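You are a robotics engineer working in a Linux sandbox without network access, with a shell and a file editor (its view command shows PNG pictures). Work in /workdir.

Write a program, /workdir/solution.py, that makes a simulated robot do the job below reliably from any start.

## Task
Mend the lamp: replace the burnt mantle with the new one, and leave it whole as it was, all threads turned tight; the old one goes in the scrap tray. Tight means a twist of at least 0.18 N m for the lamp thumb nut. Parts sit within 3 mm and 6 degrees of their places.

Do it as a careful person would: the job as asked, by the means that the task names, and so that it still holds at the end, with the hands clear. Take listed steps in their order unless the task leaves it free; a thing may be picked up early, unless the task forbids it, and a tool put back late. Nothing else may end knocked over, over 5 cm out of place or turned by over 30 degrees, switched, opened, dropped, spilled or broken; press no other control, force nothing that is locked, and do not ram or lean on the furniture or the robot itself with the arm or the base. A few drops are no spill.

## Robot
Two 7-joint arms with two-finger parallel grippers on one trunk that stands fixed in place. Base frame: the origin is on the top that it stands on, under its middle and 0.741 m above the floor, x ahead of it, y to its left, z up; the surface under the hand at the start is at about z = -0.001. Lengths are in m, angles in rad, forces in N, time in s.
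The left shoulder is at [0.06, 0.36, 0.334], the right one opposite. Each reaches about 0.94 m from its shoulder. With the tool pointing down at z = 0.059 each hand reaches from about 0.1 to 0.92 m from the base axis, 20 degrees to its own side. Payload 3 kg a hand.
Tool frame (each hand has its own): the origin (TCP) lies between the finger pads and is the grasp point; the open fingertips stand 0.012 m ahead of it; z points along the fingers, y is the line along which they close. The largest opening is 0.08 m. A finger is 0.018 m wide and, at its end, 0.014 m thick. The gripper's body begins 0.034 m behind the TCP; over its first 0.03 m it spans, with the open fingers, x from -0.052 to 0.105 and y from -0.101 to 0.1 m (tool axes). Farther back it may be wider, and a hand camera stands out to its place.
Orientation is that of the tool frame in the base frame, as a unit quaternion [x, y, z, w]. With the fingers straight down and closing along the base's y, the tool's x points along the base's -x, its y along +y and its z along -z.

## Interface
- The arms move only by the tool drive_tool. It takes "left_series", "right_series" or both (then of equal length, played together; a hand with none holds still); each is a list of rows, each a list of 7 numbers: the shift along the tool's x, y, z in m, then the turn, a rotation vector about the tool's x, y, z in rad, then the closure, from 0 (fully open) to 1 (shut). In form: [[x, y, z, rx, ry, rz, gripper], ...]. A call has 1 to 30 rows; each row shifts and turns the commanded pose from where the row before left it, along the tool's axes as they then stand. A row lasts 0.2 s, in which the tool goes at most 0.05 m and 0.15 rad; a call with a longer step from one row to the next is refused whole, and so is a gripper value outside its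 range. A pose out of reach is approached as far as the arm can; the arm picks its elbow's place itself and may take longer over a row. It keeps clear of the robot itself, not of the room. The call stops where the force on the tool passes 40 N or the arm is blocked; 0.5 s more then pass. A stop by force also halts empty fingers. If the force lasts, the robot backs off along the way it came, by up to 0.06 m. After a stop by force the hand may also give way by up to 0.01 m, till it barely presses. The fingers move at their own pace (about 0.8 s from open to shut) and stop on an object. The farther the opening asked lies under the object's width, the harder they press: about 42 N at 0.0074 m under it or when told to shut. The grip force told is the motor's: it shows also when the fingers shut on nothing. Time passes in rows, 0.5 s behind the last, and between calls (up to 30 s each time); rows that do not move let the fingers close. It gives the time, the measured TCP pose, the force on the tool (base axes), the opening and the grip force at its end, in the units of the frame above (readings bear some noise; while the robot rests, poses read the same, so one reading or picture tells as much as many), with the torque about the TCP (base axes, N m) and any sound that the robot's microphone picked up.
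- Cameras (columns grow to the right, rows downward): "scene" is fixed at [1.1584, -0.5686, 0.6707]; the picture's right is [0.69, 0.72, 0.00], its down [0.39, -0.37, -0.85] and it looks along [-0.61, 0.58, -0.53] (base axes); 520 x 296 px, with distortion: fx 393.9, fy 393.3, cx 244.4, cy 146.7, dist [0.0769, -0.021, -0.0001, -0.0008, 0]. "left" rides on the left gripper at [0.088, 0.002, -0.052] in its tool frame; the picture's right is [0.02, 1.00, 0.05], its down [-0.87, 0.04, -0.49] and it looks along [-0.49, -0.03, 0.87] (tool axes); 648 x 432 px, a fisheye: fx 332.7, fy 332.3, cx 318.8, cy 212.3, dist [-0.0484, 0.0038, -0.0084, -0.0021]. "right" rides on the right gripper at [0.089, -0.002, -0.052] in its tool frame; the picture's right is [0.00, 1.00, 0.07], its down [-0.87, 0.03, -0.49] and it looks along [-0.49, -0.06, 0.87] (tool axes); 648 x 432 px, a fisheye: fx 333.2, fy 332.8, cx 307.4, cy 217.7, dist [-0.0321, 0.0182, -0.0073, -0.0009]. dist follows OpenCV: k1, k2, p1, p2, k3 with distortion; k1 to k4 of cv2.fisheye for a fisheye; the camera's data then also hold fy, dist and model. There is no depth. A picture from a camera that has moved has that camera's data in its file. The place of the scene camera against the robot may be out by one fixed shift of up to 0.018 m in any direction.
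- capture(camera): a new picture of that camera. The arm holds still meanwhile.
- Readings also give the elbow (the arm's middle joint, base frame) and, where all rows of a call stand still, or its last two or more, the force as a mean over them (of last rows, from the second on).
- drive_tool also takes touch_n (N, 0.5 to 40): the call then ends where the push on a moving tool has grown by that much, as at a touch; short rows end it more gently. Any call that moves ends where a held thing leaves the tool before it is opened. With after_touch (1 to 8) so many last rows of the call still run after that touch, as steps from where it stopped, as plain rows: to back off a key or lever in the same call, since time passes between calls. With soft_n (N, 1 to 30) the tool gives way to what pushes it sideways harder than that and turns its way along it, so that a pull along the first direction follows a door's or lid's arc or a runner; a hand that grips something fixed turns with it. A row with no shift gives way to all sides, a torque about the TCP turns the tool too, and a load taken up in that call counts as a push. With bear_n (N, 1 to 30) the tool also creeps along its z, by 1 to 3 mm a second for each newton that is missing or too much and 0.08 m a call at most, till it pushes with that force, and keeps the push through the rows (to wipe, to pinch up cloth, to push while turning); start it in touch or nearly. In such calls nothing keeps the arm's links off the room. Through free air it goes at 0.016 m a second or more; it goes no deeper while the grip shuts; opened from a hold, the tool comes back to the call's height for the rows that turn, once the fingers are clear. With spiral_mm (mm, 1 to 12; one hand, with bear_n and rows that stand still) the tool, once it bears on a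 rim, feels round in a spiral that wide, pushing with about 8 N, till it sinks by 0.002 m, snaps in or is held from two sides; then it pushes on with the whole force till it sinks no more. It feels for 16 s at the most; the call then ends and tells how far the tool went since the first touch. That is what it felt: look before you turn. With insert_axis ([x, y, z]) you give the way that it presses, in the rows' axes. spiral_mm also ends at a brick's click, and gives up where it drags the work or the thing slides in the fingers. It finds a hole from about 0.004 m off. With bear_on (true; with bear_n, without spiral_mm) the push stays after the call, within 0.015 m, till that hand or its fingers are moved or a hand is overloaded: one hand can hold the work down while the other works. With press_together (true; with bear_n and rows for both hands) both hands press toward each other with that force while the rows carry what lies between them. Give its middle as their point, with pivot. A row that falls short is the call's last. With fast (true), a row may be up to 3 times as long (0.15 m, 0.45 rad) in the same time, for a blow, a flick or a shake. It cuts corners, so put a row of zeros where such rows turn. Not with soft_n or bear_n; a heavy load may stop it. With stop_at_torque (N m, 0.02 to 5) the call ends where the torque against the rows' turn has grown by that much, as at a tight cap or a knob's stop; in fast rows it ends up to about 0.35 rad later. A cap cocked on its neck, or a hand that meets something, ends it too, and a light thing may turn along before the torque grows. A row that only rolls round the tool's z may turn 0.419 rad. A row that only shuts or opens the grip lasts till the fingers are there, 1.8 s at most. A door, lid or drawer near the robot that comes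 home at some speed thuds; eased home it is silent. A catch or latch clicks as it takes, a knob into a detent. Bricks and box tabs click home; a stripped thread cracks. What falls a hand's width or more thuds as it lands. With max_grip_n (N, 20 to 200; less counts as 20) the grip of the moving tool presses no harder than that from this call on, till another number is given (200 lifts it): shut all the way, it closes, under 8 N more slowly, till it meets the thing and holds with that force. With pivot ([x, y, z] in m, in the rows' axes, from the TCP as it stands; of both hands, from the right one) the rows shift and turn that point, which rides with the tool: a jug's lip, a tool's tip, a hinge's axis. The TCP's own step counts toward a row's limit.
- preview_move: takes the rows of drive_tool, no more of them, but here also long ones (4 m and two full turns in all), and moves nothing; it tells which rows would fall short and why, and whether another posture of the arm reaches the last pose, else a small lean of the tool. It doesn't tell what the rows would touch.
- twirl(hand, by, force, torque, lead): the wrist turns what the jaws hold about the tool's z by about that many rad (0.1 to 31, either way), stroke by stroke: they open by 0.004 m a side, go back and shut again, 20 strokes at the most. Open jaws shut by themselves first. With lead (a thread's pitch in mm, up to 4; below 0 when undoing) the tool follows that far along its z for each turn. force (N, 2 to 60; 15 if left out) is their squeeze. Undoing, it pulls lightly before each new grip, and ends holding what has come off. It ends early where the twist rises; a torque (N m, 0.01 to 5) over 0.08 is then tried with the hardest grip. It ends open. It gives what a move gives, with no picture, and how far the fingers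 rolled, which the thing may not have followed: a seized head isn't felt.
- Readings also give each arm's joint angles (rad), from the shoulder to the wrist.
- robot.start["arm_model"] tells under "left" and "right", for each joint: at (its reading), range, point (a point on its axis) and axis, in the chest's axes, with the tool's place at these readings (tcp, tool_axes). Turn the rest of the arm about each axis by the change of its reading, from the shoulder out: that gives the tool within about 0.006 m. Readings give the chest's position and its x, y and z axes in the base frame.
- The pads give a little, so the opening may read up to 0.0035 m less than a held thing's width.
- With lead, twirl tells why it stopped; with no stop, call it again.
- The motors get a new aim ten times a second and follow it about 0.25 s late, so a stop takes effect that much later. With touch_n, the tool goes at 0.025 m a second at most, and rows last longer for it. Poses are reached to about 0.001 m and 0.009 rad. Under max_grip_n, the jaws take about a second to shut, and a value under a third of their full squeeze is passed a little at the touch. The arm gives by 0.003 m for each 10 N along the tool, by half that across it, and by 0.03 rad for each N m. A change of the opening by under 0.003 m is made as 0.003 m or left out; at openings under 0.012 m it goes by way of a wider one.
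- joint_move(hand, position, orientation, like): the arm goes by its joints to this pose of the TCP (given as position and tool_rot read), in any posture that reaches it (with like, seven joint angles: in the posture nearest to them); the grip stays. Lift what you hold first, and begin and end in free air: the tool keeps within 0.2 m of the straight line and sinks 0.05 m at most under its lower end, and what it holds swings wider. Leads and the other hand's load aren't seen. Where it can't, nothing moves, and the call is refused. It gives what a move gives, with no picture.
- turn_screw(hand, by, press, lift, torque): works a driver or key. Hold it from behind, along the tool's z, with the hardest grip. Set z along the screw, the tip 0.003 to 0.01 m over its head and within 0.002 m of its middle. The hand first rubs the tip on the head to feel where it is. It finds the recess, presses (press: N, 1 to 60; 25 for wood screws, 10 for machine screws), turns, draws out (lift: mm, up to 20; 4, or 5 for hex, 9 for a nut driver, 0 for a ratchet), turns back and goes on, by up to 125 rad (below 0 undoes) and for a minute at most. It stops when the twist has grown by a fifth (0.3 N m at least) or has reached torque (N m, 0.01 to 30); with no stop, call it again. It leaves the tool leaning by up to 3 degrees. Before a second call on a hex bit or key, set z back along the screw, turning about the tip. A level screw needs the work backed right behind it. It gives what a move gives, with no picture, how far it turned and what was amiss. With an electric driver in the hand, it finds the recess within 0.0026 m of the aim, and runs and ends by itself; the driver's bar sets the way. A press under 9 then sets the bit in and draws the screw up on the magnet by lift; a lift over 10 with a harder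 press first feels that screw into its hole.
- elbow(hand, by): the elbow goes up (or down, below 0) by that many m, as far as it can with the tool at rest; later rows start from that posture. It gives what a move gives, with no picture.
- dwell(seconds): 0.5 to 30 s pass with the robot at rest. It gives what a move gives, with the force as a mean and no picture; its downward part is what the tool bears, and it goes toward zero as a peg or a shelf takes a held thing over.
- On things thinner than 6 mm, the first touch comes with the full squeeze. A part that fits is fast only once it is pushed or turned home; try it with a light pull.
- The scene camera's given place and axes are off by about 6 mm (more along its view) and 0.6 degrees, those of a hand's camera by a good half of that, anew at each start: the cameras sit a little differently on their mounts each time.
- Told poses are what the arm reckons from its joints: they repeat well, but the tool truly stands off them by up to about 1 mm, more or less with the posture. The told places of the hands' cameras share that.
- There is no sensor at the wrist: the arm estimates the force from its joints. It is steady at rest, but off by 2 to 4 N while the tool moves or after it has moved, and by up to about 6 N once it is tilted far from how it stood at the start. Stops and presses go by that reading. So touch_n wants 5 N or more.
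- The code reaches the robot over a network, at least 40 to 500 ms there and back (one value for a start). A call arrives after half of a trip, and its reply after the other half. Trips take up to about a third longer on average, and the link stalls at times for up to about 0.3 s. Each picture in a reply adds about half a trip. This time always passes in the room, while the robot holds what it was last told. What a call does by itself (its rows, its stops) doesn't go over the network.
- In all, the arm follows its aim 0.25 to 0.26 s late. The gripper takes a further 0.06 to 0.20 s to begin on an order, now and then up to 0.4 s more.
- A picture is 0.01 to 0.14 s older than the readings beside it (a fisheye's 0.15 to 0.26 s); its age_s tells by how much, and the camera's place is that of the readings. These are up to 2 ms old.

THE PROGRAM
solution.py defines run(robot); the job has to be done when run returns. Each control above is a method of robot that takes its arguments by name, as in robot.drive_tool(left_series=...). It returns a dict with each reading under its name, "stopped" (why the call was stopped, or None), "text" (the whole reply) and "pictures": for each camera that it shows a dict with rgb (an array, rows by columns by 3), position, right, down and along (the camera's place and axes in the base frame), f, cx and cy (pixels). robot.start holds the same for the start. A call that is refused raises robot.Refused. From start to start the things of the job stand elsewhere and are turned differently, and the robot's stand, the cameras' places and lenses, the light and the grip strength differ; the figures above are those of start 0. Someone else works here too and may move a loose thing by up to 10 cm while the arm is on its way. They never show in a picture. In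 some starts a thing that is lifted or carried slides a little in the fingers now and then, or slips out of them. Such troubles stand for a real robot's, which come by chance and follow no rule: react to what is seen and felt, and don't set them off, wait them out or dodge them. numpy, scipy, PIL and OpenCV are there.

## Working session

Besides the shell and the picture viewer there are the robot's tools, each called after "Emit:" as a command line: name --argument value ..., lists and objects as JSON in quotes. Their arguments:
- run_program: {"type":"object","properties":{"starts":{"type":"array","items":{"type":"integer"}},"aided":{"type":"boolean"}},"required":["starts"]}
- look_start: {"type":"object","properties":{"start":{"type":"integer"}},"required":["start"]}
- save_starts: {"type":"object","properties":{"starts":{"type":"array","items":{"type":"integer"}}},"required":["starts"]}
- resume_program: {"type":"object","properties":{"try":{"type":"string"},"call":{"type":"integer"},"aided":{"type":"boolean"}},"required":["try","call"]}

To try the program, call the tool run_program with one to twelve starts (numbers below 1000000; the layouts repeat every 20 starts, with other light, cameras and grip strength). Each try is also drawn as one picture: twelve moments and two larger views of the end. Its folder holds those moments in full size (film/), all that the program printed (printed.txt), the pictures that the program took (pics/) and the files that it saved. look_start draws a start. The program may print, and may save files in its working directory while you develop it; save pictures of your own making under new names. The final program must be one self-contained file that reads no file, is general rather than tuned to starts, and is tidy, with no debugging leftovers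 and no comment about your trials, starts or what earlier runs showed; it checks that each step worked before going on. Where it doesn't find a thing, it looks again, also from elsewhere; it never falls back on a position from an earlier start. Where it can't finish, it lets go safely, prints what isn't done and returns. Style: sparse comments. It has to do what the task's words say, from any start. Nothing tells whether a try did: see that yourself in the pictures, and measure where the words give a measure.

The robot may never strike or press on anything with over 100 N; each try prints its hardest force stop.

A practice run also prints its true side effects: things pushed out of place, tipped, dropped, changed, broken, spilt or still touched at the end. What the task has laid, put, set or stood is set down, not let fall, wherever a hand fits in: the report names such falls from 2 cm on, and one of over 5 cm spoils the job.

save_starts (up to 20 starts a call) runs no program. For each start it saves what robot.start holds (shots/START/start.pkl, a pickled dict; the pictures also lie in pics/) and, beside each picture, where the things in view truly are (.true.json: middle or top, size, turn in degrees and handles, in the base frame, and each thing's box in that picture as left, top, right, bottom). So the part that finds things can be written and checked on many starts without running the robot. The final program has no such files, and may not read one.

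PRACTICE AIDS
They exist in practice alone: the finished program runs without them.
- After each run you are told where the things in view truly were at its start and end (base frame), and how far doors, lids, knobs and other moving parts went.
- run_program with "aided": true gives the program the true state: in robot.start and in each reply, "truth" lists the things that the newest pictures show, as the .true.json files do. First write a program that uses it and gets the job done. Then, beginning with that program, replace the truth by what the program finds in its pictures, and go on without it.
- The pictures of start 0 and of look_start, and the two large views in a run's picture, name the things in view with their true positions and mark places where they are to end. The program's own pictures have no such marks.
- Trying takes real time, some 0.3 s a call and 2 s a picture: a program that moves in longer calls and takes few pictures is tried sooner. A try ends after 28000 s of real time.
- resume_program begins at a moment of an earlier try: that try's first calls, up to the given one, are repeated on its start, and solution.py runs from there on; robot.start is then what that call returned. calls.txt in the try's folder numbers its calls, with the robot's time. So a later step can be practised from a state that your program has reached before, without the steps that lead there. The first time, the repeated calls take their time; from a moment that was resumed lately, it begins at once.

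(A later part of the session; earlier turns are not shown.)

```bash
cd /workdir/dev && cat p4*.py p5*.py
```

```text
# ---------------------------------------------------------------- pictures

# Tints that edges are told by are directions in (lightness, blueness).
ANY, PALE, DARK, BLUE, BRASS = (0, 0), (1, 0), (-1, 0), (0, 1), (0, -1)
RED, PAPER = "red", "paper"


class View:
    """A picture with its camera."""

    def __init__(self, picture, arm=None):
        self.rgb = np.float32(picture["rgb"])
        self.hand, self.tool, self.opening = (arm.hand, arm.pose, arm.width) if arm else (None,) * 3
        self.focal = np.array([picture["f"], picture.get("fy", picture["f"])])
        self.centre = np.array([picture["cx"], picture["cy"]]) - 0.5
        self.fisheye = picture.get("model") == "fisheye"
        self.bend = [*list(picture.get("dist", []))[:4 if self.fisheye else 2][::-1], 1]
        axes = np.array([picture["right"], picture["down"], picture["along"]]).T
        self.told = np.array(picture["position"]), spin(spin_of(axes))
        self.p, self.R = self.told
        self.load = []

    def correct(self, mount):
        """Apply a shift and a turn of the camera on its bracket."""
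        self.p = self.told[0] + self.tool.R @ mount[:3]
        self.R = self.told[1] @ spin(mount[3:])

    def project(self, points):
        local = (points - self.p) @ self.R
        off = norm(local[..., :2]) + 1e-12
        angle = np.arctan2(off, local[..., 2])
        spread = angle.clip(max=1.3) if self.fisheye else np.tan(angle.clip(max=0.9))
        return local[..., :2] * (spread * np.polyval(self.bend, spread ** 2) / off)[..., None] * self.focal \
            + self.centre

    def rays(self, pixels):
        flat = (np.asarray(pixels) - self.centre) / self.focal
        spreads = np.linspace(0, 1.3, 200)
        spread = np.interp(norm(flat), spreads * np.polyval(self.bend, spreads ** 2), spreads)
        angle = np.asarray(spread if self.fisheye else np.arctan(spread))[..., None]
        return np.concatenate([unit(flat) * np.sin(angle), np.cos(angle)], -1) @ self.R.T

    def shows(self, points):
        """Whether points fall in the picture and are not behind the fingers."""
        pixels = self.project(points)
        inside = ((pixels > 2) & (pixels < np.array(self.rgb.shape[1::-1]) - 3)).all(-1)
        if self.tool is None:
            return inside
        inside &= norm(pixels - self.centre) < 0.51 * self.rgb.shape[1]
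        eye, ray = (self.p - self.tool.p) @ self.tool.R, (points - self.p) @ self.tool.R + 1e-12
        for side in (-1, 1):
            for box in (((-0.011, -0.001, -0.02), (0.011, 0.017, 0.014)),
                        ((-0.012, 0.0, -0.06), (0.012, 0.034, -0.01)),
                        ((-0.03, -0.05, -0.06), (0.03, 0.1, -0.033))):
                corners = (np.array(box) + [0, self.opening / 2, 0]) * [1, side, 1]
                a, b = (corners[0] - eye) / ray, (corners[1] - eye) / ray
                enter, leave = np.minimum(a, b).max(-1), np.maximum(a, b).min(-1)
                inside &= (enter > leave) | (enter > 1) | (leave < 0)
        return inside

    def sample(self, image, pixels):
        flat = np.float32(pixels).reshape(-1, 2)
        padded = np.pad(flat, ((0, 1024 - len(flat) % 1024), (0, 0))).reshape(-1, 1024, 2)
        values = cv2.remap(image, padded, None, cv2.INTER_LINEAR, borderMode=cv2.BORDER_REPLICATE)
        return values.reshape(-1, *image.shape[2:])[:len(flat)].reshape(pixels.shape[:-1] + image.shape[2:])

    def at(self, image, points):
        return self.sample(image, self.project(points))

    @cached_property
    def colours(self):
        """How blue, red, pale and so on each pixel is; unknown behind the fingers."""
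        pixels = np.moveaxis(np.indices(self.rgb.shape[:2])[::-1, ::2, ::2], 0, -1)
        shown = cv2.resize(np.uint8(self.shows(self.p + self.rays(pixels))), self.rgb.shape[1::-1])
        r, g, b = np.where(shown, np.moveaxis(np.log(blur(self.rgb, 0.8) + 8), -1, 0), np.nan)
        return {BLUE: (b - r).clip(0.15, 0.55) / 0.25, RED: (r - g).clip(0.35, 0.7) / 0.25, BRASS: (g - b) / 0.35,
                PAPER: (b - np.nanpercentile(b, 55)).clip(0.1, 0.6) / 0.4, PALE: (2 * b - r) / 0.6, DARK: -r / 0.6}

    def pixel_size(self, point):
        return norm(point - self.p) / self.focal[0]

    @cached_property
    def slopes(self):
        """Relative gradients of lightness and of blue against yellow."""
        light, blue = blur(self.rgb.mean(-1), 0.9), blur(self.rgb[..., 2] - self.rgb[..., 0], 1.3) / 2
        level = blur(light, 10) + 15
        return np.dstack([np.gradient(image, axis=axis) / level for image in (light, blue) for axis in (1, 0)])

    def edges(self, pixels, normals, tints):
        """Strength and likeness of edges across which the tint falls off along the normal."""
        slopes = self.sample(self.slopes, pixels)
        across = slopes[..., 0::2] * normals[..., :1] + slopes[..., 1::2] * normals[..., 1:]
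        power, total = (across ** 2).sum(-1), (slopes ** 2).sum(-1)
        power *= (across * tints).sum(-1) <= 0
        return np.sqrt(power), (2 * power - total).clip(0) / (total + 0.015 ** 2)


def blur(image, sigma):
    return cv2.GaussianBlur(np.float32(image), (0, 0), sigma)


def grid(*axes):
    return np.stack(np.meshgrid(*axes), -1).reshape(-1, len(axes))


def ring_pairs(height, first, second, count=12):
    out = heading(np.arange(count) * 2 * np.pi / count)
    return np.stack([first * out, second * out]) + height * UP


def frame_pairs(half, bands, count):
    along = (np.arange(count) + 0.5) / count * 2 - 1
    border = np.vstack([grid(along, (-1, 1), [0]), grid((-1, 1), along, [0])])
    return np.stack([np.vstack([border * half + side * band * np.trunc(border) for band in bands])
                     for side in (-1, 1)])


def locate(views, colour, pairs, guesses, steps, count=1, sees=lambda view, trials: True):
    """The best (x, y, z, yaw, size) for a figure whose first points show more of a colour than its second."""

    def contrast(trials):
        if len(trials) > 2000:
            return np.concatenate([contrast(half) for half in np.array_split(trials, 2)])
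        turns = spin(trials[:, 3:4] * UP).transpose(0, 2, 1)
        points = trials[:, None, :3] + pairs[:, None] @ (trials[:, 4, None, None] * turns)
        return sum(np.nan_to_num(np.tanh(np.subtract(*view.at(view.colours[colour], points)))).mean(1)
                   * sees(view, trials) for view in views)

    scores, found = contrast(guesses), []
    moves = grid(*[(-step, 0, step) if step else [0] for step in steps])
    for _ in range(count):
        best = guesses[np.argmax(scores)]
        scores[norm((guesses - best)[:, :2]) < 0.025] = -1
        for pace in (0.6, 0.6, 0.4, 0.4, 0.2, 0.2, 0.1, 0.1, 0.05, 0.05):
            best = best + pace * moves[np.argmax(contrast(best + pace * moves))]
        found.append((contrast(best[None])[0], best))
    return sorted(found, key=lambda candidate: -candidate[0])


class Table:
    """The table top: where two pictures from different places agree when laid on its plane."""

    CELL, CORNER = 0.003, np.array([-0.1, -0.7])

    def __init__(self, pairs, level):
        cells = np.moveaxis(np.indices((400, 467)), 0, -1) * self.CELL + self.CORNER
        points = np.dstack([cells, np.full(cells.shape[:2], level)])
        found = np.zeros(cells.shape[:2], bool)
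        for pair in pairs:
            flat = [np.log(view.at(blur(view.rgb, 0.7), points).sum(-1) + 10) for view in pair]
            a, b = (np.tanh((blur(image, 1) - blur(image, 3)) / 0.02) for image in flat)
            agree = blur(a * b, 7) > 0.55 * (blur(a * a + b * b, 7) / 2 + 0.01)
            found |= agree & pair[0].shows(points) & pair[1].shows(points)
        self.depth = ndimage.distance_transform_edt(np.pad(ndimage.binary_fill_holes(found)[1:-1, 1:-1], 1))

    def inside(self, points):
        """How far the points lie inside the edge."""
        cells = (points[..., :2] - self.CORNER) / self.CELL
        return self.CELL * ndimage.map_coordinates(self.depth, np.moveaxis(cells, -1, 0), order=0) - 0.02

# ---------------------------------------------------------------- fitting round things

# A form is a profile of (height, radius) corners with its tint, and its sharp rims as
# (height, radius, tint inside), all in mm.
Form = namedtuple("Form", "profile tint rims")
SOCK = [(0, 10.3), (7, 10.3), (12, 12), (20, 12.5), (29, 12), (34, 10.3), (41, 10.3)]
TANK = Form([(0, 54), (30, 53), (45, 45), (56, 20), (72, 15), (73, 33.5), (78, 33.5)], None,
            [(86.2, 33.65, PALE), (85.1, 30.4, DARK)])
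ROD = Form([(93, 3.4), (183.2, 3.4)], BRASS, [(183.2, 3.4, BRASS)])
FORMS = {
    NUT: Form([(0, 8), (3.9, 8), (3.9, 13), (14, 13)], BRASS,
              [(14, 13, ANY), (14, 3.85, DARK), (3.9, 13, BRASS), (0, 8, ANY), (0, 3.85, DARK)]),
    HOOD: Form([(1.7, 40), (15.8, 18.55), (31.75, 18.55)], BLUE,
               [(1.7, 40.05, BLUE), (31.75, 18.55, ANY), (31.75, 4.2, DARK)]),
    GLOBE: Form([(0, 0), (68.8, 0)], None,
                [(68.5, 27.55, PALE), (67.7, 25.3, DARK), (2.2, 27.55, PALE), (1.4, 25.35, DARK)]),
    FRESH: Form(SOCK, PALE, [(41, 10.3, PALE), (39.9, 4.25, DARK), (0, 10.3, PALE)]),
    BURNT: Form(SOCK, DARK, [(41, 10.3, ANY), (39.9, 4.25, DARK), (0, 10.3, DARK)]),
}


class Solid:
    """A form somewhere in the room."""

    def __init__(self, form, place, scale):
        self.form, self.foot = form, place.foot
        self.axes = 0.001 * scale * spin(between(UP, place.axis))

    def world(self, points):
        return self.foot + points @ self.axes.T

    def local(self, points):
        return (points - self.foot) @ np.linalg.inv(self.axes).T

    def hides(self, eye, points):
        heights, radii = np.array(self.form.profile, float).T
        start = self.local(points)
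        ray = unit(self.local(eye) - start)
        size = np.hypot(radii.max(), heights[-1] / 2)
        nearest = ((heights[-1] / 2 * UP - start) * ray).sum(-1, keepdims=True)
        along = start[:, None] + (nearest + np.arange(-size, size, 1.5)).clip(1.5)[..., None] * ray[:, None]
        return (norm(along[..., :2]) < np.interp(along[..., 2] + 0.2, heights, radii, 0, 0) - 0.3).any(1)

    def contour(self, eye):
        """Points of the rims and of the silhouette, with their tangents and tints."""
        found = []
        for height, radius, tint in self.form.rims:
            out = heading(np.linspace(0, 2 * np.pi, int(24 + 1.5 * radius), endpoint=False))
            found += [(radius * o + height * UP, (-o[1], o[0], 0), tint) for o in out]
        eye = self.local(eye)
        for (h0, r0), (h1, r1) in zip(self.form.profile, self.form.profile[1:]) if self.form.tint else ():
            slope = (r1 - r0) / (h1 - h0 + 1e-9)
            facing = (r0 + slope * (eye[2] - h0)) / norm(eye[:2])
            for side in (-1, 1) if abs(facing) < 0.7 else ():
                out = heading(np.arctan2(eye[1], eye[0]) + side * np.arccos(facing))
                found += [((r0 + slope * (h - h0)) * out + h * UP, slope * out + UP, self.form.tint)
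                          for h in np.arange(h0 + 0.75, h1, 1.5)]
        return [np.array(column, float) for column in zip(*found)]

    def depth(self):
        """How far it reaches under the middle of its foot."""
        lowest = self.axes[2]
        return max(r * norm(lowest[:2]) - h * lowest[2] for h, r in [(0, 0), *self.form.profile])


class Outline:
    """The part of a solid's contour that a view shows."""

    def __init__(self, view, solid, hiders=()):
        points, tangents, tints = solid.contour(view.p)
        seen = view.shows(solid.world(points))
        for hider in {solid, *hiders, *view.load}:
            seen &= ~hider.hides(view.p, solid.world(points))
        self.view, self.points, self.tints = view, points[seen], tints[seen]
        self.pixels = self.project(solid)
        normals = unit(view.project(solid.world(self.points + 0.1 * tangents[seen])) - self.pixels) @ [[0, 1], [-1, 0]]
        outward = self.pixels - view.project(solid.world(self.points * UP))
        self.normals = normals * np.sign((normals * outward).sum(-1, keepdims=True))
        self.weights = None

    def project(self, solid, shifts=0.0):
        return self.view.project(solid.world(self.points) + shifts)

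    def likeness(self, solid, shifts=0.0):
        return self.view.edges(self.project(solid, shifts), self.normals, self.tints)[1]

    def snap(self, reach):
        """Move each point to the clearest edge within reach."""
        steps = np.arange(-reach - 1, reach + 1.01, 0.25)
        strength, likeness = self.view.edges(self.pixels + steps[:, None, None] * self.normals, self.normals, self.tints)
        strength = ndimage.gaussian_filter1d(strength, 2, axis=0, mode="nearest")
        peaks = (strength[4:-4] > strength[3:-5]) & (strength[4:-4] >= strength[5:-3])
        merit = peaks * (likeness * np.sqrt(strength) * np.exp(-0.5 * (steps[:, None] / reach) ** 2))[4:-4]
        best = 4 + merit.argmax(0)
        self.pixels = self.pixels + steps[best, None] * self.normals
        self.weights = likeness[best, np.arange(len(best))] * merit.any(0)
        return self

    def misfit(self, solid):
        return ((self.project(solid) - self.pixels) * self.normals).sum(-1)


def adjust(misfit, weights, x, spread, tolerances):
    """Robust least squares for parameters that are expected within their spread of zero."""
    for tolerance in tolerances:
        r = misfit(x)
        J = np.array([(misfit(x + 1e-3 * step) - r) / 1e-3 for step in np.diag(spread)])
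        w = weights / (1 + (r / tolerance) ** 2)
        x = x - spread * np.linalg.solve((J * w) @ J.T + np.eye(len(x)), J @ (w * r) + x / spread)
    return x


Fit = namedtuple("Fit", "x score scores outlines")


def fit(view, model, spread, x, hiders=()):
    """Fit the solids `model(x)` to a view's edges."""

    def misfit(trial):
        moved = model(trial)
        return np.concatenate([outline.misfit(moved[i]) for i, outline in outlines])

    for reach in (4, 2, 1.5):
        solids = model(x)
        outlines = [(i, Outline(view, solid, [*solids, *hiders]).snap(reach)) for i, solid in enumerate(solids)]
        weights = np.concatenate([outline.weights for _, outline in outlines])
        x = adjust(misfit, weights, x, np.array(spread), (0.6 * reach, 0.4 * reach))
    solids = model(x)
    matched = np.array([outline.weights @ np.exp(-outline.misfit(solids[i]) ** 2) for i, outline in outlines])
    counts = np.array([len(outline.weights) for _, outline in outlines])
    return Fit(x, matched.sum() / (counts.sum() + 10), matched / (counts + 10), outlines)


def sweep(view, solids, directions, reach, hiders=()):
    """The shift along the directions at which the solids best match a view's edges."""
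    step = 1.5 * view.pixel_size(solids[-1].foot)
    shifts = grid(*[np.arange(-reach, reach, step)] * len(directions)) @ directions
    score = sum(Outline(view, solid, [*solids, *hiders]).likeness(solid, shifts[:, None]).sum(-1)
                for solid in solids)
    return shifts[np.argmax(score)]
```

```bash
cd /workdir/dev && cat p6*.py
```

```text
# ---------------------------------------------------------------- finding things

Sight = namedtuple("Sight", "score place")
score_of = attrgetter("score")


def lamp_solids(foot, scale, fitted):
    return [Solid(form, Place(foot), scale) for form in (TANK, ROD)] + [
        Solid(FORMS[part], Place(foot + scale * part.seat * UP + off), scale) for part, off in fitted.items()]


def spots(middle, reach, step, yaws=(0,), size=1):
    around = np.arange(-reach, reach + step / 2, step)
    return grid(middle[0] + around, middle[1] + around, [middle[2]], yaws, [size])


class Eyes:
    """Keeps the bench up to date from pictures."""

    MIDDLE = np.array([0.5, 0.0, -0.004])
    LEVEL = np.eye(3)[:2]
    TANK_PAIRS = ring_pairs(0.04, 0.044, 0.066)
    # For each part its colour, how finely to look for it, and its figures standing and lying.
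    FIGURES = {NUT: (BRASS, 0.006, [ring_pairs(0.01, 0.008, 0.021, 8)]),
               HOOD: (BLUE, 0.012, [ring_pairs(0.012, 0.022, 0.052)]),
               GLOBE: (PALE, 0.002, [np.hstack([ring_pairs(0.068, 0.0265, r, 8) for r in (0.021, 0.032)]),
                                     ring_pairs(0.03, 0.02, 0.05)]),
               BURNT: (DARK, 0.005, [ring_pairs(0.02, 0.006, 0.028, 8)]),
               FRESH: (PALE, 0.005, [ring_pairs(0.04, 0.0075, 0.018, 8), ring_pairs(0.015, 0.007, 0.028, 8)])}
    # How well a part's outline has to match to tell it from the rest of the lamp.
    ON_LAMP = {NUT: 0.35, HOOD: 0.43, GLOBE: 0.53, BURNT: 0.27, FRESH: 0.2}

    def __init__(self, robot, bench):
        self.robot, self.bench = robot, bench
        self.mounts = {"left": np.zeros(6), "right": np.zeros(6)}
        self.sightings = []
        self.calibration = np.zeros(23)

    def capture(self, arm=None):
        time.sleep(0.3)
        camera = arm.hand if arm else "scene"
        view = View(self.robot.capture(camera=camera)["pictures"][camera], arm)
        if arm:
            view.correct(self.mounts[camera])
        return view

    def solid(self, part, place):
        return Solid(FORMS[part], place, self.bench.scale)

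    def lamp_solids(self):
        return lamp_solids(self.bench.lamp, self.bench.scale, self.bench.fitted)

    # -- first sight

    def survey(self, scene, views):
        """Find everything in views of both hands by turns; gives the name of what is missing."""
        self.spot_lamp([scene, *views])
        if sum(self.sight_lamp(view, 0.02, (-0.05, 0, 0.05)) for view in views) < 2:
            return "lamp"
        self.calibrate()
        for view in views:
            view.correct(self.mounts[view.hand])
        self.bench.table = Table(zip(views[2:], views[4:]), self.bench.lamp[2])
        if not self.spot_leaflet([scene, *views]):
            return "leaflet"
        if not self.tray(views):
            return "scrap tray"
        return None if self.part(views, FRESH) else FRESH.name

    def spot_lamp(self, views):
        pairs = np.hstack([self.TANK_PAIRS, ring_pairs(0.147, 0.031, 0.05)])
        guesses = spots(self.MIDDLE, 0.5, 0.015, size=1.07)
        _, found = locate(views, BLUE, pairs, guesses, (0.015, 0.015, 0, 0, 0.05), 3)[0]
        self.bench.lamp, self.bench.scale = found[:3], found[4] + 0.02
        self.calibration[:4] = *(found[:3] - self.MIDDLE), self.bench.scale - 1.07
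        self.sightings = []

    def sight_lamp(self, view, reach=0.007, growths=(0,)):
        """Keep the outlines of the untouched lamp for the calibration."""
        bench = self.bench

        def model(x):
            return lamp_solids(bench.lamp + x[:3], bench.scale + x[3],
                               {**bench.fitted, NUT: bench.fitted[NUT] + x[4] * UP})

        fits = []
        for grown in growths:
            x = np.array([0, 0, -0.15 * grown, grown, 0])
            x[:3] += sweep(view, model(x), view.R.T[:2], reach)
            fits.append(fit(view, model, (0.01, 0.01, 0.01, 0.03, 0.002), x))
        best = max(fits, key=score_of)
        note("   sight %.2f" % best.score, 1e3 * best.x)  # DEV
        if best.score > 0.3:
            self.sightings += best.outlines
        return best.score > 0.3

    def calibrate(self):
        """Fit the lamp's place and size together with how the cameras sit on the hands."""
        bench = self.bench

        def misfit(x):
            bench.lamp, bench.scale = self.MIDDLE + x[:3], 1.07 + x[3]
            bench.fitted = {**dict(zip((BURNT, GLOBE, HOOD), x[4:10].reshape(3, 2) @ self.LEVEL)), NUT: x[10] * UP}
            self.mounts = {"left": x[11:17], "right": x[17:]}
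            for view in {outline.view for _, outline in self.sightings}:
                view.correct(self.mounts[view.hand])
            solids = self.lamp_solids()
            return np.concatenate([outline.misfit(solids[i]) for i, outline in self.sightings])

        spread = np.array([1, 1, 0.006, 0.08] + [0.0005] * 6 + [0.0015] + ([0.003] * 3 + [0.004] * 3) * 2)
        weights = 0.15 * np.concatenate([outline.weights for _, outline in self.sightings])
        self.calibration = adjust(misfit, weights, self.calibration, spread, (50, 10, 3, 1, 0.6, 0.6))
        misfit(self.calibration)

    def spot_leaflet(self, views):
        lean = spin([np.pi / 3, 0, 0])

        def board(bands, count):
            return (frame_pairs(np.array([0.5, 0.365, 0]), bands, count) + [0, 0.365, 0]) @ lean.T

        def faces(view, trials):
            return (unit(view.p - trials[:, :3]) * (spin(trials[:, 3:4] * UP) @ lean[:, 2])).sum(1) > 0.15

        guesses = spots(self.bench.on_table(self.MIDDLE), 0.55, 0.04, np.arange(24) * np.pi / 12, 0.425)
        guesses = guesses[((guesses[:, :3] - self.bench.lamp) * heading(guesses[:, 3] + np.pi / 2)).sum(1) > 0]
        _, rough = locate(views, PAPER, board((0.015, 0.05, 0.12), 5), guesses,
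                          (0.04, 0.04, 0, 0.26, 0), 4, faces)[0]
        guesses = rough + grid(*[np.arange(-n, n + 1) for n in (4, 4, 0, 2, 3)]) * [0.008, 0.008, 0, 0.04, 0.01]
        score, found = locate(views, PAPER, board((0.005, 0.012, 0.025), 20), guesses,
                              (0.012, 0.012, 0, 0.06, 0.012), 1, faces)[0]
        note("   leaflet %.2f" % score, found)  # DEV
        self.bench.leaflet = leaflet_blocks(found[:3], *found[3:])
        return score > 0.8

    # -- later looks

    def tray(self, views):
        bench = self.bench
        middle, reach = (bench.tray.middle, 0.16) if bench.tray else (self.MIDDLE, 0.52)
        guesses = spots(bench.on_table(middle), reach, 0.02, np.arange(4) * np.pi / 4)
        score, found = locate(views, RED, frame_pairs(TRAY, (0.004, 0.01, 0.02), 4) + 1.6 * TRAY[2] * UP,
                              guesses, (0.02, 0.02, 0, 0.6, 0), 3)[0]
        note("   tray %.2f" % score, found)  # DEV
        if score > 0.2 * len(views):
            bench.tray = Block(found[:3] + TRAY[2] * UP, spin(found[3] * UP), TRAY)
        return score > 0.2 * len(views)

    def lamp_turn(self, views):
        """The direction of the red knob on the tank."""
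        guesses = spots(self.bench.lamp, 0, 1, np.arange(0, 2 * np.pi, 0.1), self.bench.scale)
        return locate(views, RED, ring_pairs(0.062, 0.005, 0.013) + [0.037, 0, 0], guesses, (0, 0, 0, 0.1, 0))[0][1][3]

    def fit_lamp(self, view, foot):
        """Measure where the lamp stands, near `foot`, and how its topmost part sits."""
        bench = self.bench
        top = [None, *bench.fitted][-1]

        def model(x):
            fitted = {part: x[2:] if part is top else off for part, off in bench.fitted.items()}
            return lamp_solids(foot + x[:2] @ self.LEVEL, bench.scale, fitted)

        x = np.append([0, 0], bench.fitted.get(top, 0 * UP))
        x[:2] = sweep(view, model(x), self.LEVEL, 0.009)[:2]
        if top:
            *below, topmost = model(x)
            x[2:] += sweep(view, [topmost], UP[None], 0.012, below)
        play = 0.00003 if top is NUT else 0.0004
        found = fit(view, model, (0.005, 0.005, play, play, 0.005), x)
        note("   lamp %.2f" % found.score, found.scores, 1e3 * found.x)  # DEV
        if found.score < 0.3:
            return None
        bench.lamp = foot + found.x[:2] @ self.LEVEL
        if top and found.scores[-1] > 0.3:
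            bench.fitted[top] = found.x[2:]
        return found

    def lamp(self, view):
        found = self.fit_lamp(view, self.bench.lamp)
        if not found:
            guesses = spots(self.bench.lamp, 0.15, 0.015, size=self.bench.scale)
            for _, spot in locate([view], BLUE, self.TANK_PAIRS, guesses, (0.015, 0.015, 0, 0, 0), 4):
                found = found or self.fit_lamp(view, spot[:3])
        return found

    def on_lamp(self, view, part):
        """Find a part that was let go over the lamp on the rod, at whatever height."""
        bench = self.bench
        if norm(bench.loose[part].foot - bench.lamp) > 0.04:
            return False
        for height in np.arange(0, bench.scale * (ROD_TOP - part.seat) + 0.01, 0.02):
            bench.fitted[part] = height * UP
            found = self.fit_lamp(view, bench.lamp)
            if found and found.scores[-1] > self.ON_LAMP[part] and bench.fitted[part][2] > -part.doubt:
                del bench.loose[part]
                return True
        del bench.fitted[part]
        return False

    def resting(self, part, point, tilt):
        """The ways in which a part rests on the table at a tilt, with its middle over a point."""
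        tilt = np.radians(tilt)
        for turn in np.arange(0, 2 * np.pi, min(0.53, 0.02 / part.height)) if np.sin(tilt) > 0.1 else [0]:
            place = Place(0 * UP, np.cos(tilt) * UP + np.sin(tilt) * heading(turn))
            foot = self.bench.on_table(point - self.bench.middle(part, place))
            yield Place(foot + self.solid(part, place).depth() * UP, place.axis)

    def beside_lamp(self, view, trials):
        rays = unit(trials[:, :3] + 0.03 * UP - view.p)
        stack = self.bench.lamp + self.bench.scale * np.outer((0.08, 0.11, 0.14, 0.17), UP)
        return norm(np.cross(rays[:, None], stack - view.p)).min(1) > 0.042

    def likely_places(self, views, part):
        bench = self.bench
        middle, reach, points = self.MIDDLE, 0.5, []
        if part in bench.loose:
            yield bench.loose[part]
            middle, reach = bench.middle(part, bench.loose[part]), 0.3
            points.append(middle)
        colour, step, figures = self.FIGURES[part]
        guesses = spots(bench.on_table(middle), reach, step, size=bench.scale)
        guesses = guesses[clearance(guesses[:, None, :3], 0, bench.obstacles("tray", *bench.loose)) > 0]
        for pairs in figures:
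            found = locate(views, colour, pairs, guesses, (step, step, 0, 0, 0), 6, self.beside_lamp)
            points += [spot[:3] for _, spot in found]
        for tilt, point in itertools.product(part.tilts, points):
            yield from self.resting(part, point, tilt)

    def fit_loose(self, view, part, place):
        middle = self.bench.middle(part, place)

        def moved(x):
            turn = spin(x[3] * UP)
            return Place(middle + x[:3] + turn @ (place.foot - middle), turn @ place.axis)

        hiders = self.lamp_solids()
        x = np.append(sweep(view, [self.solid(part, place)], self.LEVEL, 0.012, hiders), 0)
        found = fit(view, lambda x: [self.solid(part, moved(x))], (0.01, 0.01, 0.001, 0.2), x, hiders)
        taken = any(norm(self.bench.middle(other, at) - middle - found.x[:3]) < 0.02
                    for other, at in self.bench.loose.items() if other is not part)
        return Sight(0 if taken else found.score, moved(found.x))

    def part(self, views, part):
        """Find a loose part where it was last, or else around there, standing or fallen."""

        def sight(place):
            # Of several views two have to agree.
            return sorted((self.fit_loose(view, part, place) for view in views), key=score_of)[-2:][0]

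        best = Sight(0.45, None)
        for place in self.likely_places(views, part):
            best = max(best, sight(place), key=score_of)
            if best.score > (0.62 if len(views) == 1 else 0.47):
                break
        note("   part", part.name, "%.2f" % best.score, *(best.place or ()))  # DEV
        if best.place and 180 in part.tilts:
            foot, axis = best.place
            other = sight(Place(foot + self.bench.scale * part.height * axis, -axis))
            note("   reversed %.2f" % other.score)  # DEV
            best = other if other.score > best.score + 0.03 else best
        if best.place:
            self.bench.loose[part] = best.place
        return best.place

    def scrapped(self, view):
        """Find the burnt mantle as a gap in the red of the tray, however it lies."""
        bench = self.bench
        guesses = spots(bench.on_table(bench.tray.middle), 0.08, 0.005, size=bench.scale)
        guesses = guesses[bench.over_tray(guesses[:, :3], 0.01)]
        score, found = locate([view], RED, ring_pairs(0.015, 0.022, 0.006), guesses, (0.002, 0.002, 0, 0, 0))[0]
        note("   scrapped %.2f" % score, found)  # DEV
        if score > 0.55:
            bench.loose[BURNT] = Place(found[:3])
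        return score > 0.55

    def anywhere(self, view, part):
        return self.on_lamp(view, part) or (part is BURNT and self.scrapped(view)) or self.part([view], part)

    def held(self, view, part, grip):
        """How a part now sits in the fingers; small changes are averaged in, large ones need a clear sight."""

        def slid(x):
            turn = spin([x[3], x[4], 0])
            return Place(turn @ grip.foot + x[:3], turn @ grip.axis)

        def model(x):
            return [self.solid(part, slid(x).carried_by(view.tool))]

        best = Sight(0.3, grip)
        for tipped in (0, 0.1, -0.1, 0.2, -0.2):
            x = np.array([0, 0, 0, 0, tipped], float)
            x[:3] = sweep(view, model(x), view.tool.R.T[::2], 0.01) @ view.tool.R
            found = fit(view, model, (0.003, 0.0005, 0.003, 0.002, 0.03), x)
            note("   held", part.name, "%.2f" % found.score, 1e3 * found.x[:3], np.degrees(found.x[3:]))  # DEV
            if norm(found.x[:3]) > 0.0015 or abs(found.x[4]) > 0.025:
                best = max(best, Sight(found.score - 0.12, slid(found.x)), key=score_of)
            else:
                best = max(best, Sight(found.score, slid(found.x / 2)), key=score_of)
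            if best.score > 0.55:
                break
        view.load = [self.solid(part, best.place.carried_by(view.tool))]
        return best.place
```

```bash
cd /workdir/dev && sed -n 1,300p p7*.py
```

```text
# ---------------------------------------------------------------- the job

class Job:
    HOVER = 0.05
    LEANS = SLANT * np.array([-0.6, -0.5, -0.25, 0, 0.25, 0.5, 0.75, 1, 1.2, 1.35])
    STATIONS = [(0.52, 0.26), (0.4, 0.36), (0.62, 0.34), (0.36, 0.24)]
    SPIRAL = [0 * UP] + [0.0008 * ring * heading(2 * np.pi * i / (6 * ring))
                         for ring in (1, 2, 3) for i in range(6 * ring)]

    def __init__(self, robot):
        self.arms = [Arm(robot, "left"), Arm(robot, "right")]
        self.bench = Bench()
        self.eyes = Eyes(robot, self.bench)
        self.held = self.grip = self.view = None
        self.home = self.facing = None
        self.parked = []

    # -- choosing poses

    def obstacles(self, *but):
        return self.bench.obstacles(*but) + self.parked

    def options(self, part, poses, *but, lift=HOVER):
        return Options(self.arm, poses, lift, self.bench.opening(part), self.bench.ground(), self.obstacles(*but))

    def standing_options(self, part, foot, *but, lift=HOVER):
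        grip = self.bench.grip_of(part)
        return self.options(part, [upright_pose(grip, foot, yaw) for yaw in self.arm.yaws(foot)], *but, lift=lift)

    def lamp_options(self, part, shift=0.0):
        foot = self.bench.seat(part) + shift
        return self.standing_options(part, foot, "lamp", lift=self.bench.rod_top() + 0.03 - foot[2])

    def pick_options(self, part, *but):
        """Grips on a loose part. A fallen one is taken so that it can be stood up, or by its ends to be moved."""
        bench, place = self.bench, self.bench.loose[part]
        yaws, poses, costs = self.arm.yaws(place.foot), [], []
        if abs(place.axis[2]) < 0.9:
            along, step = np.arctan2(place.axis[1], place.axis[0]), np.pi if part is HOOD else np.pi / 2
            yaws = along + step * np.unique(np.round((yaws - along) / step))
        for yaw, lean, back in grid(yaws, self.LEANS, (0, 0.005)):
            pose = Pose(place.foot, yaw, lean)
            grip, height = place.seen_from(pose), part.height - part.depth
            if is_endwise(grip):
                cost, height = 40, part.height / 2
            elif place.axis[2] > 0.9:
                cost = 15 * abs(lean - part.lean)
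            else:
                cost = 10 * (standing_lean(grip) - 0.25) ** 2
            pose = pose.shifted(bench.scale * height * place.axis - (REACH_IN + back) * pose.R[:, 2])
            tips = pose.p[2] - FINGERTIP @ np.abs(pose.R[2])
            poses.append(pose.raised(max(0, bench.floor(pose.p) + 0.002 - tips)))
            costs.append(cost + 600 * back)
        options = self.options(part, poses, part, *but)
        options.effort += costs
        return options

    def tray_options(self, *but):
        middle = self.bench.on_table(self.bench.tray.middle) + 0.035 * UP
        nearer = -heading(self.arm.kin.bearing(middle))
        ways = grid((0, 0.02), self.arm.yaws(middle, 0.25), (0, 0.3, 0.55, 0.8, 1.1), (-0.6, -0.3, 0, 0.3, 0.6))
        poses = [Pose(middle + d * nearer, yaw, [aside, SLANT - tip, 0]) for d, yaw, tip, aside in ways]
        options = self.options(BURNT, poses, "tray", *but)
        options.effort += 50 * ways[:, 0] + 4 * norm(ways[:, 2:])
        return options

    def winding_room(self):
        """The widest range of yaws through which the hand can turn on the nut."""
        options = self.lamp_options(NUT)
        easy = options.effort < options.effort.min() + 0.5
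        runs, _ = ndimage.label(easy & (options.gaps >= min(0.02, options.gaps[easy].max() - 0.005)))
        widest = runs == 1 + np.argmax(np.bincount(runs)[1:])
        yaws = np.array([pose.yaw for pose in options.poses])[widest]
        return yaws.min(), yaws.max()

    def free_spot(self, part, kept):
        """A place on the table for a part, out of the way of the moves in `kept`."""
        bench = self.bench
        feet = bench.lamp + np.array([r * heading(a) for r in np.arange(0.13, 0.45, 0.025)
                                      for a in np.arange(0, 2 * np.pi, 0.025 / r)])
        radius = bench.scale * part.radius
        column = feet[:, None] + np.array([[0.005], [bench.scale * part.height]]) * UP
        reach = norm((feet - self.arm.kin.shoulder)[:, :2])
        costs = (crowding(clearance(column, radius + 0.02, self.obstacles()))
                 + crowding(clearance(column, radius, kept))
                 + shortfall(bench.table.inside(feet), radius + 0.1, 0.04) ** 2
                 + shortfall(reach, 0.41, 0.08) + shortfall(0.65, reach, 0.08) + 4 * norm(feet - bench.lamp))
        tried = []
        for _ in range(6):
            i = np.argmin(costs)
            options = self.standing_options(part, feet[i])
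            tried.append((costs[i] + options.costs().min(), feet[i], options.sweep()))
            costs[norm(feet - feet[i]) < 0.05] = np.inf
        return min(tried, key=lambda spot: spot[0])[1:]

    def ways_to_keep(self):
        bench = self.bench
        kept = [self.lamp_options(BURNT).sweep()]
        kept += [self.pick_options(part).sweep() for part in {FRESH, GLOBE} & {*bench.loose}]
        if BURNT in bench.fitted:
            kept.append(self.tray_options().sweep())
        if GLOBE in bench.fitted:
            foot, way = self.free_spot(GLOBE, kept)
            kept += [way, bench.bulk(GLOBE, Place(foot))]
        return kept

    def plan(self):
        """Choose the hand, and how to shift the lamp if it stands in that hand's way."""
        bench = self.bench
        shifts = np.array([0 * UP] + [r * heading(a * np.pi / 6) for r in (0.06, 0.11, 0.16) for a in range(12)])
        room = np.minimum(clearance((bench.lamp + shifts + 0.02 * UP)[:, None], 0.11, bench.obstacles("lamp")),
                          bench.table.inside(bench.lamp + shifts) - 0.08)
        trouble = shifts.any(1) * (10 + 10 * norm(shifts) + 1e3 * (room < 0))
        plans = []
        for arm in self.arms:
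            self.arm = arm
            errands = self.pick_options(FRESH, "lamp"), self.tray_options("lamp")
            costs = trouble + [sum(options.costs(bench.lamp_bulk(shift)).min() for options in errands)
                               for shift in shifts]
            for i in np.argsort(costs)[:3]:
                at_lamp = sum(self.lamp_options(part, shifts[i]).costs().min() for part in (NUT, BURNT))
                plans.append((costs[i] + 2 * at_lamp, arm, shifts[i]))
                note("plan", arm.hand, shifts[i], "%.1f %.1f" % (costs[i], at_lamp))  # DEV
        _, self.arm, shift = min(plans, key=lambda plan: plan[0])
        return shift

    # -- moving about and looking

    def travel(self, goal):
        """Go round everything to the goal; tells whether the hand got there."""
        arm, bench = self.arm, self.bench
        load = bench.bulk(self.held, self.grip) if self.held else None
        for tries_left in reversed(range(5)):
            arm.lift_elbow()
            if arm.is_at(goal, 0.008):
                return True
            way, gap = arm.route(goal, self.obstacles() + bench.ground() + KEEP_OUT, load)
            note("travel", goal.p, "yaw %.2f" % goal.yaw, goal.lean, "gap %.3f" % gap, len(way))  # DEV
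            if gap < -0.003 or not tries_left:
                break
            for pose, posture in way:
                if arm.swing(pose, posture) or np.abs(arm.joints - posture).max() > 0.3:
                    note("   ASTRAY", arm.pose.p, arm.joints, posture)  # DEV
                    break
        note("MISSED", goal.p, arm.pose.p)  # DEV
        arm.missed.append(goal)
        return False

    def look(self):
        self.view = self.eyes.capture(self.arm)
        if self.held:
            self.grip = self.eyes.held(self.view, self.held, self.grip)
        return self.view

    def search(self, name, around, seen):
        """Look from here, then from above and from all sides, until `seen(view)`."""
        if seen(self.look()):
            return
        for back in (0.03, 0.16):
            poses = [Pose(at_height(around, 0.33) - back * heading(yaw), yaw) for yaw in self.arm.yaws(around, 0.9)]
            costs = self.options(GLOBE, poses, lift=0).costs()
            for i in np.argsort(costs)[:(costs < 10).sum()]:
                note("SEARCH", name)  # DEV
                if self.travel(poses[i]) and seen(self.look()):
                    return
        raise Failed(f"the {name} is nowhere to be seen")

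    def find(self, part):
        self.search(part.name, self.bench.loose[part].foot, partial(self.eyes.anywhere, part=part))

    def find_lamp(self):
        self.search("lamp", self.bench.lamp, self.eyes.lamp)

    def over_lamp(self, pose_at):
        """Hover over the lamp until it is seen to be under the hand; gives the hand's yaw."""
        for _ in range(5):
            goal, before = pose_at(), self.bench.lamp
            arrived = self.travel(goal)
            self.find_lamp()
            moved = self.bench.lamp - before
            if norm(moved) > 0.02:
                self.home = self.home + moved
            if arrived and norm(moved) < 0.008:
                return goal.yaw
        raise Failed("the hand does not get over the lamp")

    def survey(self):
        scene, views = self.eyes.capture(), [self.eyes.capture(arm) for arm in self.arms]
        for i, (x, y) in enumerate(self.STATIONS):
            for arm in self.arms:
                side = np.sign(arm.kin.shoulder[1])
                arm.go(Pose(at_height(arm.aim.p, 0.47), arm.aim.yaw),
                       Pose([x, y * side, 0.47], -side * np.pi / 2), step=0.04)
            views += [self.eyes.capture(arm) for arm in self.arms]
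            if i:
                missing = self.eyes.survey(scene, views)
                if not missing:
                    return
        raise Failed(f"the {missing} is nowhere to be seen")

    def study_lamp(self):
        """Look at the lamp closely from all sides; tells whether it stood still."""
        bench, views = self.bench, []
        yaws = sorted(np.linspace(*self.winding_room(), 5), reverse=self.arm.aim.yaw > np.mean(self.winding_room()))
        poses = [self.at_seat(NUT, yaw).raised(h) for yaw, h in zip(yaws, (0.12, 0.025, 0.1, 0.025, 0.06))]
        poses.append(self.standing_options(GLOBE, bench.seat(NUT), "lamp", lift=0).choose())
        for pose in poses:
            self.travel(pose)
            views.append(self.look())
            if not self.eyes.sight_lamp(views[-1]):
                return False
            self.eyes.calibrate()
        self.home, self.facing = bench.lamp, self.eyes.lamp_turn(views)
        return True

    def prepare(self):
        for _ in range(3):
            self.parked = []
            self.survey()
            shift = self.plan()
            self.parked = [arm.park() for arm in self.arms if arm is not self.arm]
            if self.study_lamp():
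                break
        else:
            raise Failed("the lamp does not stay put")
        if shift.any():
            self.stand_lamp(shift)

    # -- picking and placing

    def at_seat(self, part, yaw):
        return upright_pose(self.bench.grip_of(part), self.bench.seat(part), yaw)

    def above_rod(self, pose):
        return pose.raised(max(0.025, self.bench.rod_top() + 0.03 - pose.p[2]))

    def hold(self, part, grip):
        arm, bench = self.arm, self.bench
        arm.shut()
        note("   hold", part.name, arm.width, arm.force)  # DEV
        self.held, self.grip, arm.held_width = part, grip, arm.width
        bench.loose.pop(part, None)
        bench.fitted.pop(part, None)
        if abs(arm.width - bench.scale * (part.height if is_endwise(grip) else part.width)) > 0.005:
            raise Lost

    def take_off(self, part):
        arm, bench = self.arm, self.bench
        arm.open(bench.opening(part))
        if part is NUT:
            self.undo_nut()
        else:
            yaw = self.over_lamp(lambda: self.above_rod(self.lamp_options(part).choose()))
            goal = self.at_seat(part, yaw)
            arm.go(self.above_rod(goal), goal)
            arm.settle(goal)
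        self.hold(part, bench.grip_of(part))
        arm.go(arm.aim.raised(bench.rod_top() + 0.03 - self.grip.carried_by(arm.aim).foot[2]), step=0.008)
        self.eyes.lamp(self.look())

    def reach_for(self, part):
        """Bring the open fingers round a loose part; tells whether they got there."""
        arm, expected = self.arm, self.bench.loose[part]
        goal = self.pick_options(part).choose()
        arrived = self.travel(goal.raised(self.HOVER))
        self.find(part)
        place = self.bench.loose[part]
        if not arrived or norm(place.foot - expected.foot) > 0.01 or place.axis @ expected.axis < 0.99:
            return False
        goal = goal.shifted(place.foot - expected.foot)
        arm.go(goal.raised(0.04))
        if arm.is_at(goal.raised(0.04)):
            arm.go(goal)
            arm.settle(goal)
        if not arm.is_at(goal):
            note("MISSED", goal.p, arm.pose.p)  # DEV
            arm.missed.append(goal)
            arm.go(arm.aim.raised(goal.p[2] + self.HOVER - arm.aim.p[2]))
        return arm.is_at(goal)

    def pick_up(self, part):
        arm, bench = self.arm, self.bench
        arm.open(bench.opening(part))
        if not any(self.reach_for(part) for _ in range(8)):
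            raise Failed(f"the fingers do not get round the {part.name}")
        grip = bench.loose[part].seen_from(arm.aim)
        self.hold(part, grip if is_endwise(grip) else Place(grip.foot * [1, 0, 1], unit(grip.axis * [1, 0, 1])))
        arm.go(arm.aim.raised(self.HOVER))
        self.look()

    def touch_down(self, goal, enough):
        """Lower until something is met; a touch more than `enough` above the goal is tried with a push."""
        arm = self.arm
        for _ in range(8):
            arm.move(goal.raised(-0.005), step=0.002, touch_n=5)
            short, rest = arm.pose.p[2] - goal.p[2], arm.force[2]
            note("   touch %.1f mm" % (1e3 * short), 1e3 * (arm.pose.p - goal.p)[:2], arm.force, arm.width)  # DEV
```

```bash
cd /workdir/dev && sed -n 301,580p p7*.py
```

```text
            if short < enough:
                return
            arm.move(goal.raised(short - 0.003))
            note("   nudge %.1f mm" % (1e3 * (arm.pose.p - goal.p)[2]), arm.force)  # DEV
            if arm.force[2] > rest + 4:
                arm.move(goal.raised(short))
                return

    def lowered(self, pose):
        """The pose brought down until the held part is on the table."""
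        place = self.grip.carried_by(pose)
        return pose.raised(self.bench.floor(place.foot) + self.eyes.solid(self.held, place).depth() - place.foot[2])

    def set_down(self, pose):
        goal = self.lowered(pose)
        self.arm.go(goal.raised(0.014))
        self.touch_down(goal, 0.0035)

    def set_aside(self):
        """Put the held part on the table, as nearly upright as the grip allows."""
        upright = 0 if is_endwise(self.grip) else standing_lean(self.grip)
        for _ in range(4):
            foot, _ = self.free_spot(self.held, self.ways_to_keep())
            ways = grid(self.arm.yaws(foot), np.linspace(upright, 0, 1 + int(abs(upright) / 0.06)))
            poses = [Pose(foot, *way) for way in ways]
            options = self.options(self.held, [self.lowered(pose.shifted(-pose.R @ self.grip.foot)) for pose in poses])
            options.effort += 50 * np.abs(ways[:, 1] - upright)
            goal = options.choose()
            if self.travel(goal.raised(self.HOVER)):
                self.look()
                return self.set_down(goal)
        raise Failed(f"there is no place to put the {self.held.name}")

    def scrap(self):
        for _ in range(6):
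            before = self.bench.tray.middle
            goal = self.tray_options().choose()
            arrived = self.travel(goal.raised(self.HOVER))
            self.search("scrap tray", before, lambda view: self.eyes.tray([view]))
            if arrived and norm(self.bench.tray.middle - before) < 0.012:
                return self.set_down(goal)
        raise Failed("the hand does not get over the scrap tray")

    def feel_onto_rod(self, choose_yaw, height):
        """Lower the held part over the rod, at spot after spot; yields how far above `height` it stops."""
        arm, bench = self.arm, self.bench

        def over(z, yaw):
            return upright_pose(self.grip, at_height(bench.lamp, z), yaw)

        yaw = self.over_lamp(lambda: over(bench.rod_top() + 0.02, choose_yaw()))
        stuck, tries = bench.rod_top(), 0
        for _ in range(50):
            offset = spin(yaw * UP) @ self.SPIRAL[tries % len(self.SPIRAL)]
            arm.go(over(stuck + 0.003, yaw).shifted(offset), step=0.01)
            arm.settle(over(stuck + 0.003, yaw).shifted(offset))
            before = over(height, yaw)
            self.touch_down(before.shifted(offset), 0.001)
            self.eyes.lamp(self.look())
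            stuck = self.grip.carried_by(arm.pose).foot[2]
            note("   short %.1f" % (1e3 * (stuck - height)), tries)  # DEV
            yield stuck - height
            tries = 0 if norm(over(height, yaw).p - before.p) > 0.002 else tries + 1
            arm.go(arm.aim.raised(0.003))
        raise Failed(f"the {self.held.name} does not go on")

    def put_on(self):
        def choose_yaw():
            return self.lamp_options(self.held).choose().yaw

        for short in self.feel_onto_rod(choose_yaw, self.bench.seat(self.held)[2]):
            if short < 0.003:
                return

    def let_go(self):
        arm, bench = self.arm, self.bench
        arm.open(max(bench.opening(self.held or NUT), arm.held_width + 0.015))
        self.held = self.grip = None
        at_lamp = norm((arm.aim.p - bench.lamp)[:2]) < 0.04
        arm.go(self.above_rod(arm.aim) if at_lamp else arm.aim.raised(self.HOVER), step=0.02)

    def transfer(self, part, deliver, done):
        """Fetch and deliver a part until it is seen to be where it belongs."""
        bench = self.bench
        for _ in range(8):
            with suppress(Lost):
                if part in bench.fitted:
                    self.take_off(part)
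                else:
                    self.pick_up(part)
                if is_handy(part, self.grip):
                    deliver()
                else:
                    self.set_aside()
            bench.loose[part] = Place(bench.on_table(bench.middle(part, self.grip.carried_by(self.arm.pose))))
            self.let_go()
            self.find(part)
            if done(part):
                return
            note("AGAIN", part.name)  # DEV
        raise Failed(f"the {part.name} does not get to its place")

    # -- the nut

    def over_nut(self, share):
        """Hover over the nut with the wrist wound through a share of its room."""
        arm = self.arm

        def hover():
            return self.above_rod(self.at_seat(NUT, np.interp(share, (0, 1), self.winding_room())))

        if arm.is_at(Pose(hover().p, arm.aim.yaw), 0.015):
            arm.roll(arm.aim.yaw - hover().yaw, 0.41)
        return self.over_lamp(hover)

    def reach_nut(self, share):
        """Bring the open fingers round the nut; gives the angle that the wrist has room for."""
        self.arm.open(self.bench.opening(NUT))
        goal = self.at_seat(NUT, self.over_nut(share))
        self.arm.go(goal.raised(0.015), goal)
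        self.arm.settle(goal)
        return np.ptp(self.winding_room())

    def spin_nut(self, angle):
        self.arm.shut()
        self.arm.roll(angle, 0.41, LEAD * angle)
        note("   stroke %.2f" % angle, self.arm.width, self.arm.force, self.arm.torque)  # DEV
        self.bench.fitted[NUT] = self.bench.fitted[NUT] - LEAD * angle * UP

    def twist_nut(self, angle, limit):
        """A short, firm turn that also bears the lamp down; gives the twist felt at its end."""
        arm = self.arm
        arm.shut(200)
        arm.drive([arm.aim] * 3, bear_n=12)
        stopped = arm.roll(angle, 0.1, bear_n=12, stop_at_torque=limit)
        loaded = arm.torque[2]
        note("   twisted", 1e3 * (arm.pose.p - self.at_seat(NUT, 0).p), arm.width, arm.force, arm.torque)  # DEV
        # The torque reading has an offset that stays the same while the arm rests.
        arm.open(self.bench.opening(NUT))
        twist = limit if "torque" in (stopped or "") else (loaded - arm.torque[2]) * np.sign(angle)
        note("   twist %.2f: %.2f" % (angle, twist))  # DEV
        self.let_go()
        return twist

    def comes_away(self):
        arm = self.arm
        start, rest = arm.aim, arm.force[2]
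        for rise in (0.003, 0.006, 0.008):
            arm.move(start.raised(rise))
            note("   pull %.1f" % (1e3 * (arm.pose.p[2] - start.p[2])), rest, arm.force)  # DEV
            if arm.force[2] < rest / 2 - 4.5:
                arm.move(start)
                return False
        return True

    def undo_nut(self):
        bench = self.bench
        stiff = bench.slack() < 0.004
        for _ in range(40):
            room = self.reach_nut(0)
            if stiff:
                stiff = self.twist_nut(-0.7, 1.0) > 0.13
                continue
            self.spin_nut(-room)
            if bench.slack() > 0.006 and self.comes_away():
                return
            self.let_go()
        raise Failed("the nut does not come off")

    def start_nut(self):
        arm, bench = self.arm, self.bench
        on_tip = 0.003
        for short in self.feel_onto_rod(lambda: self.winding_room()[1], bench.rod_top() - on_tip):
            on_tip = np.clip(short, on_tip, 0.0045)
            if short < on_tip - 0.0013:
                break
        foot, yaw = self.grip.carried_by(arm.aim).foot, arm.aim.yaw
        arm.drive([upright_pose(self.grip, foot - LEAD * angle * UP, yaw - angle)
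                   for angle in np.arange(0, min(4.1, yaw - self.winding_room()[0]), 0.138)])

    def tighten_nut(self):
        """Run the nut down lightly to just over the hood, then turn it until it twice feels tight."""
        bench, free, felt = self.bench, np.inf, 0
        for _ in range(60):
            room = self.reach_nut(1)
            seen = (bench.slack() - 0.0003) / LEAD
            free = seen if bench.slack() > 0.003 else min(free, seen)
            if free > 1:
                self.spin_nut(min(free, room))
                self.let_go()
                free -= room
            else:
                twist = self.twist_nut(0.9, 0.45)
                felt = 0 if twist < 0.08 else felt + (twist > 0.2)
            if felt == 2:
                return
        raise Failed("the nut does not get tight")

    # -- the whole lamp

    def carry_lamp(self, shift, turn):
        """Carry the lamp by its nut, just clear of the table, for as long as its weight is felt."""
        arm = self.arm
        room = self.reach_nut(0.5)
        arm.shut(200)
        arm.held_width, start = arm.width, arm.aim
        goal = Pose(start.p + shift, start.yaw + np.clip(turn, -room / 2, room / 2))
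        with suppress(Lost):
            for pose in [start, *start.line_to(goal, 0.012, 0.2)]:
                if arm.move(pose.raised(0.0065), step=0.004, turn=0.07) or arm.force[2] > -4.5:
                    break
                note("carried", arm.pose.p - start.p, arm.force, arm.width)  # DEV
            else:
                arm.move(goal, step=0.002)
        self.bench.lamp = self.bench.on_table(arm.pose.p)
        self.let_go()
        self.find_lamp()

    def stand_lamp(self, shift=0.0):
        """See that the lamp stands at a shift from its own place, facing as it did."""
        for _ in range(5):
            views = []
            for share in (0.9, 0.1, 0.5):
                self.over_nut(share)
                views.append(self.view)
            off, turn = self.home + shift - self.bench.lamp, wrap(self.facing - self.eyes.lamp_turn(views))
            note("lamp off", off, turn)  # DEV
            if norm(off) < 0.015 and abs(turn) < 0.3:
                return
            self.carry_lamp(off, turn)
        raise Failed("the lamp does not get to its place")

    def finish(self):
        self.stand_lamp()
        if not self.bench.is_seated(NUT):
            raise Failed("the nut is tight before it is down on the hood")

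    def steps(self):
        bench, move = self.bench, self.transfer
        return [("finding the things", self.prepare)] \
            + [(f"taking off the {part.name}", partial(move, part, self.set_aside, bench.is_aside))
               for part in (NUT, HOOD, GLOBE)] \
            + [("scrapping the burnt mantle", partial(move, BURNT, self.scrap, bench.is_scrapped))] \
            + [(f"fitting the {part.name}", partial(move, part, self.put_on, bench.is_seated))
               for part in (FRESH, GLOBE, HOOD)] \
            + [("fitting the thumb nut", partial(move, NUT, self.start_nut, bench.is_on_rod)),
               ("tightening the thumb nut", self.tighten_nut), ("checking the lamp", self.finish)]

    def withdraw(self):
        """Put down whatever is held and lift the hand clear."""
        arm = self.arm
        if self.held:
            with suppress(Failed, Lost):
                arm.go(arm.aim.raised(0.12), step=0.008)
                self.set_aside()
            with suppress(Lost):
                self.touch_down(self.lowered(arm.aim), 0.0035)
        arm.open(arm.width + 0.02)
        arm.move(arm.aim.raised(np.clip(0.4 - arm.aim.p[2], 0, 0.15)), step=0.02)


def run(robot):
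    job = Job(robot)
    steps = job.steps()
    try:
        while steps:
            note("STEP", steps[0][0])  # DEV
            steps[0][1]()
            steps.pop(0)
    except (Failed, robot.Refused) as why:
        print(f"Stopped: {why}. Not done: {', '.join(name for name, _ in steps)}.")
    finally:
        job.withdraw()
```

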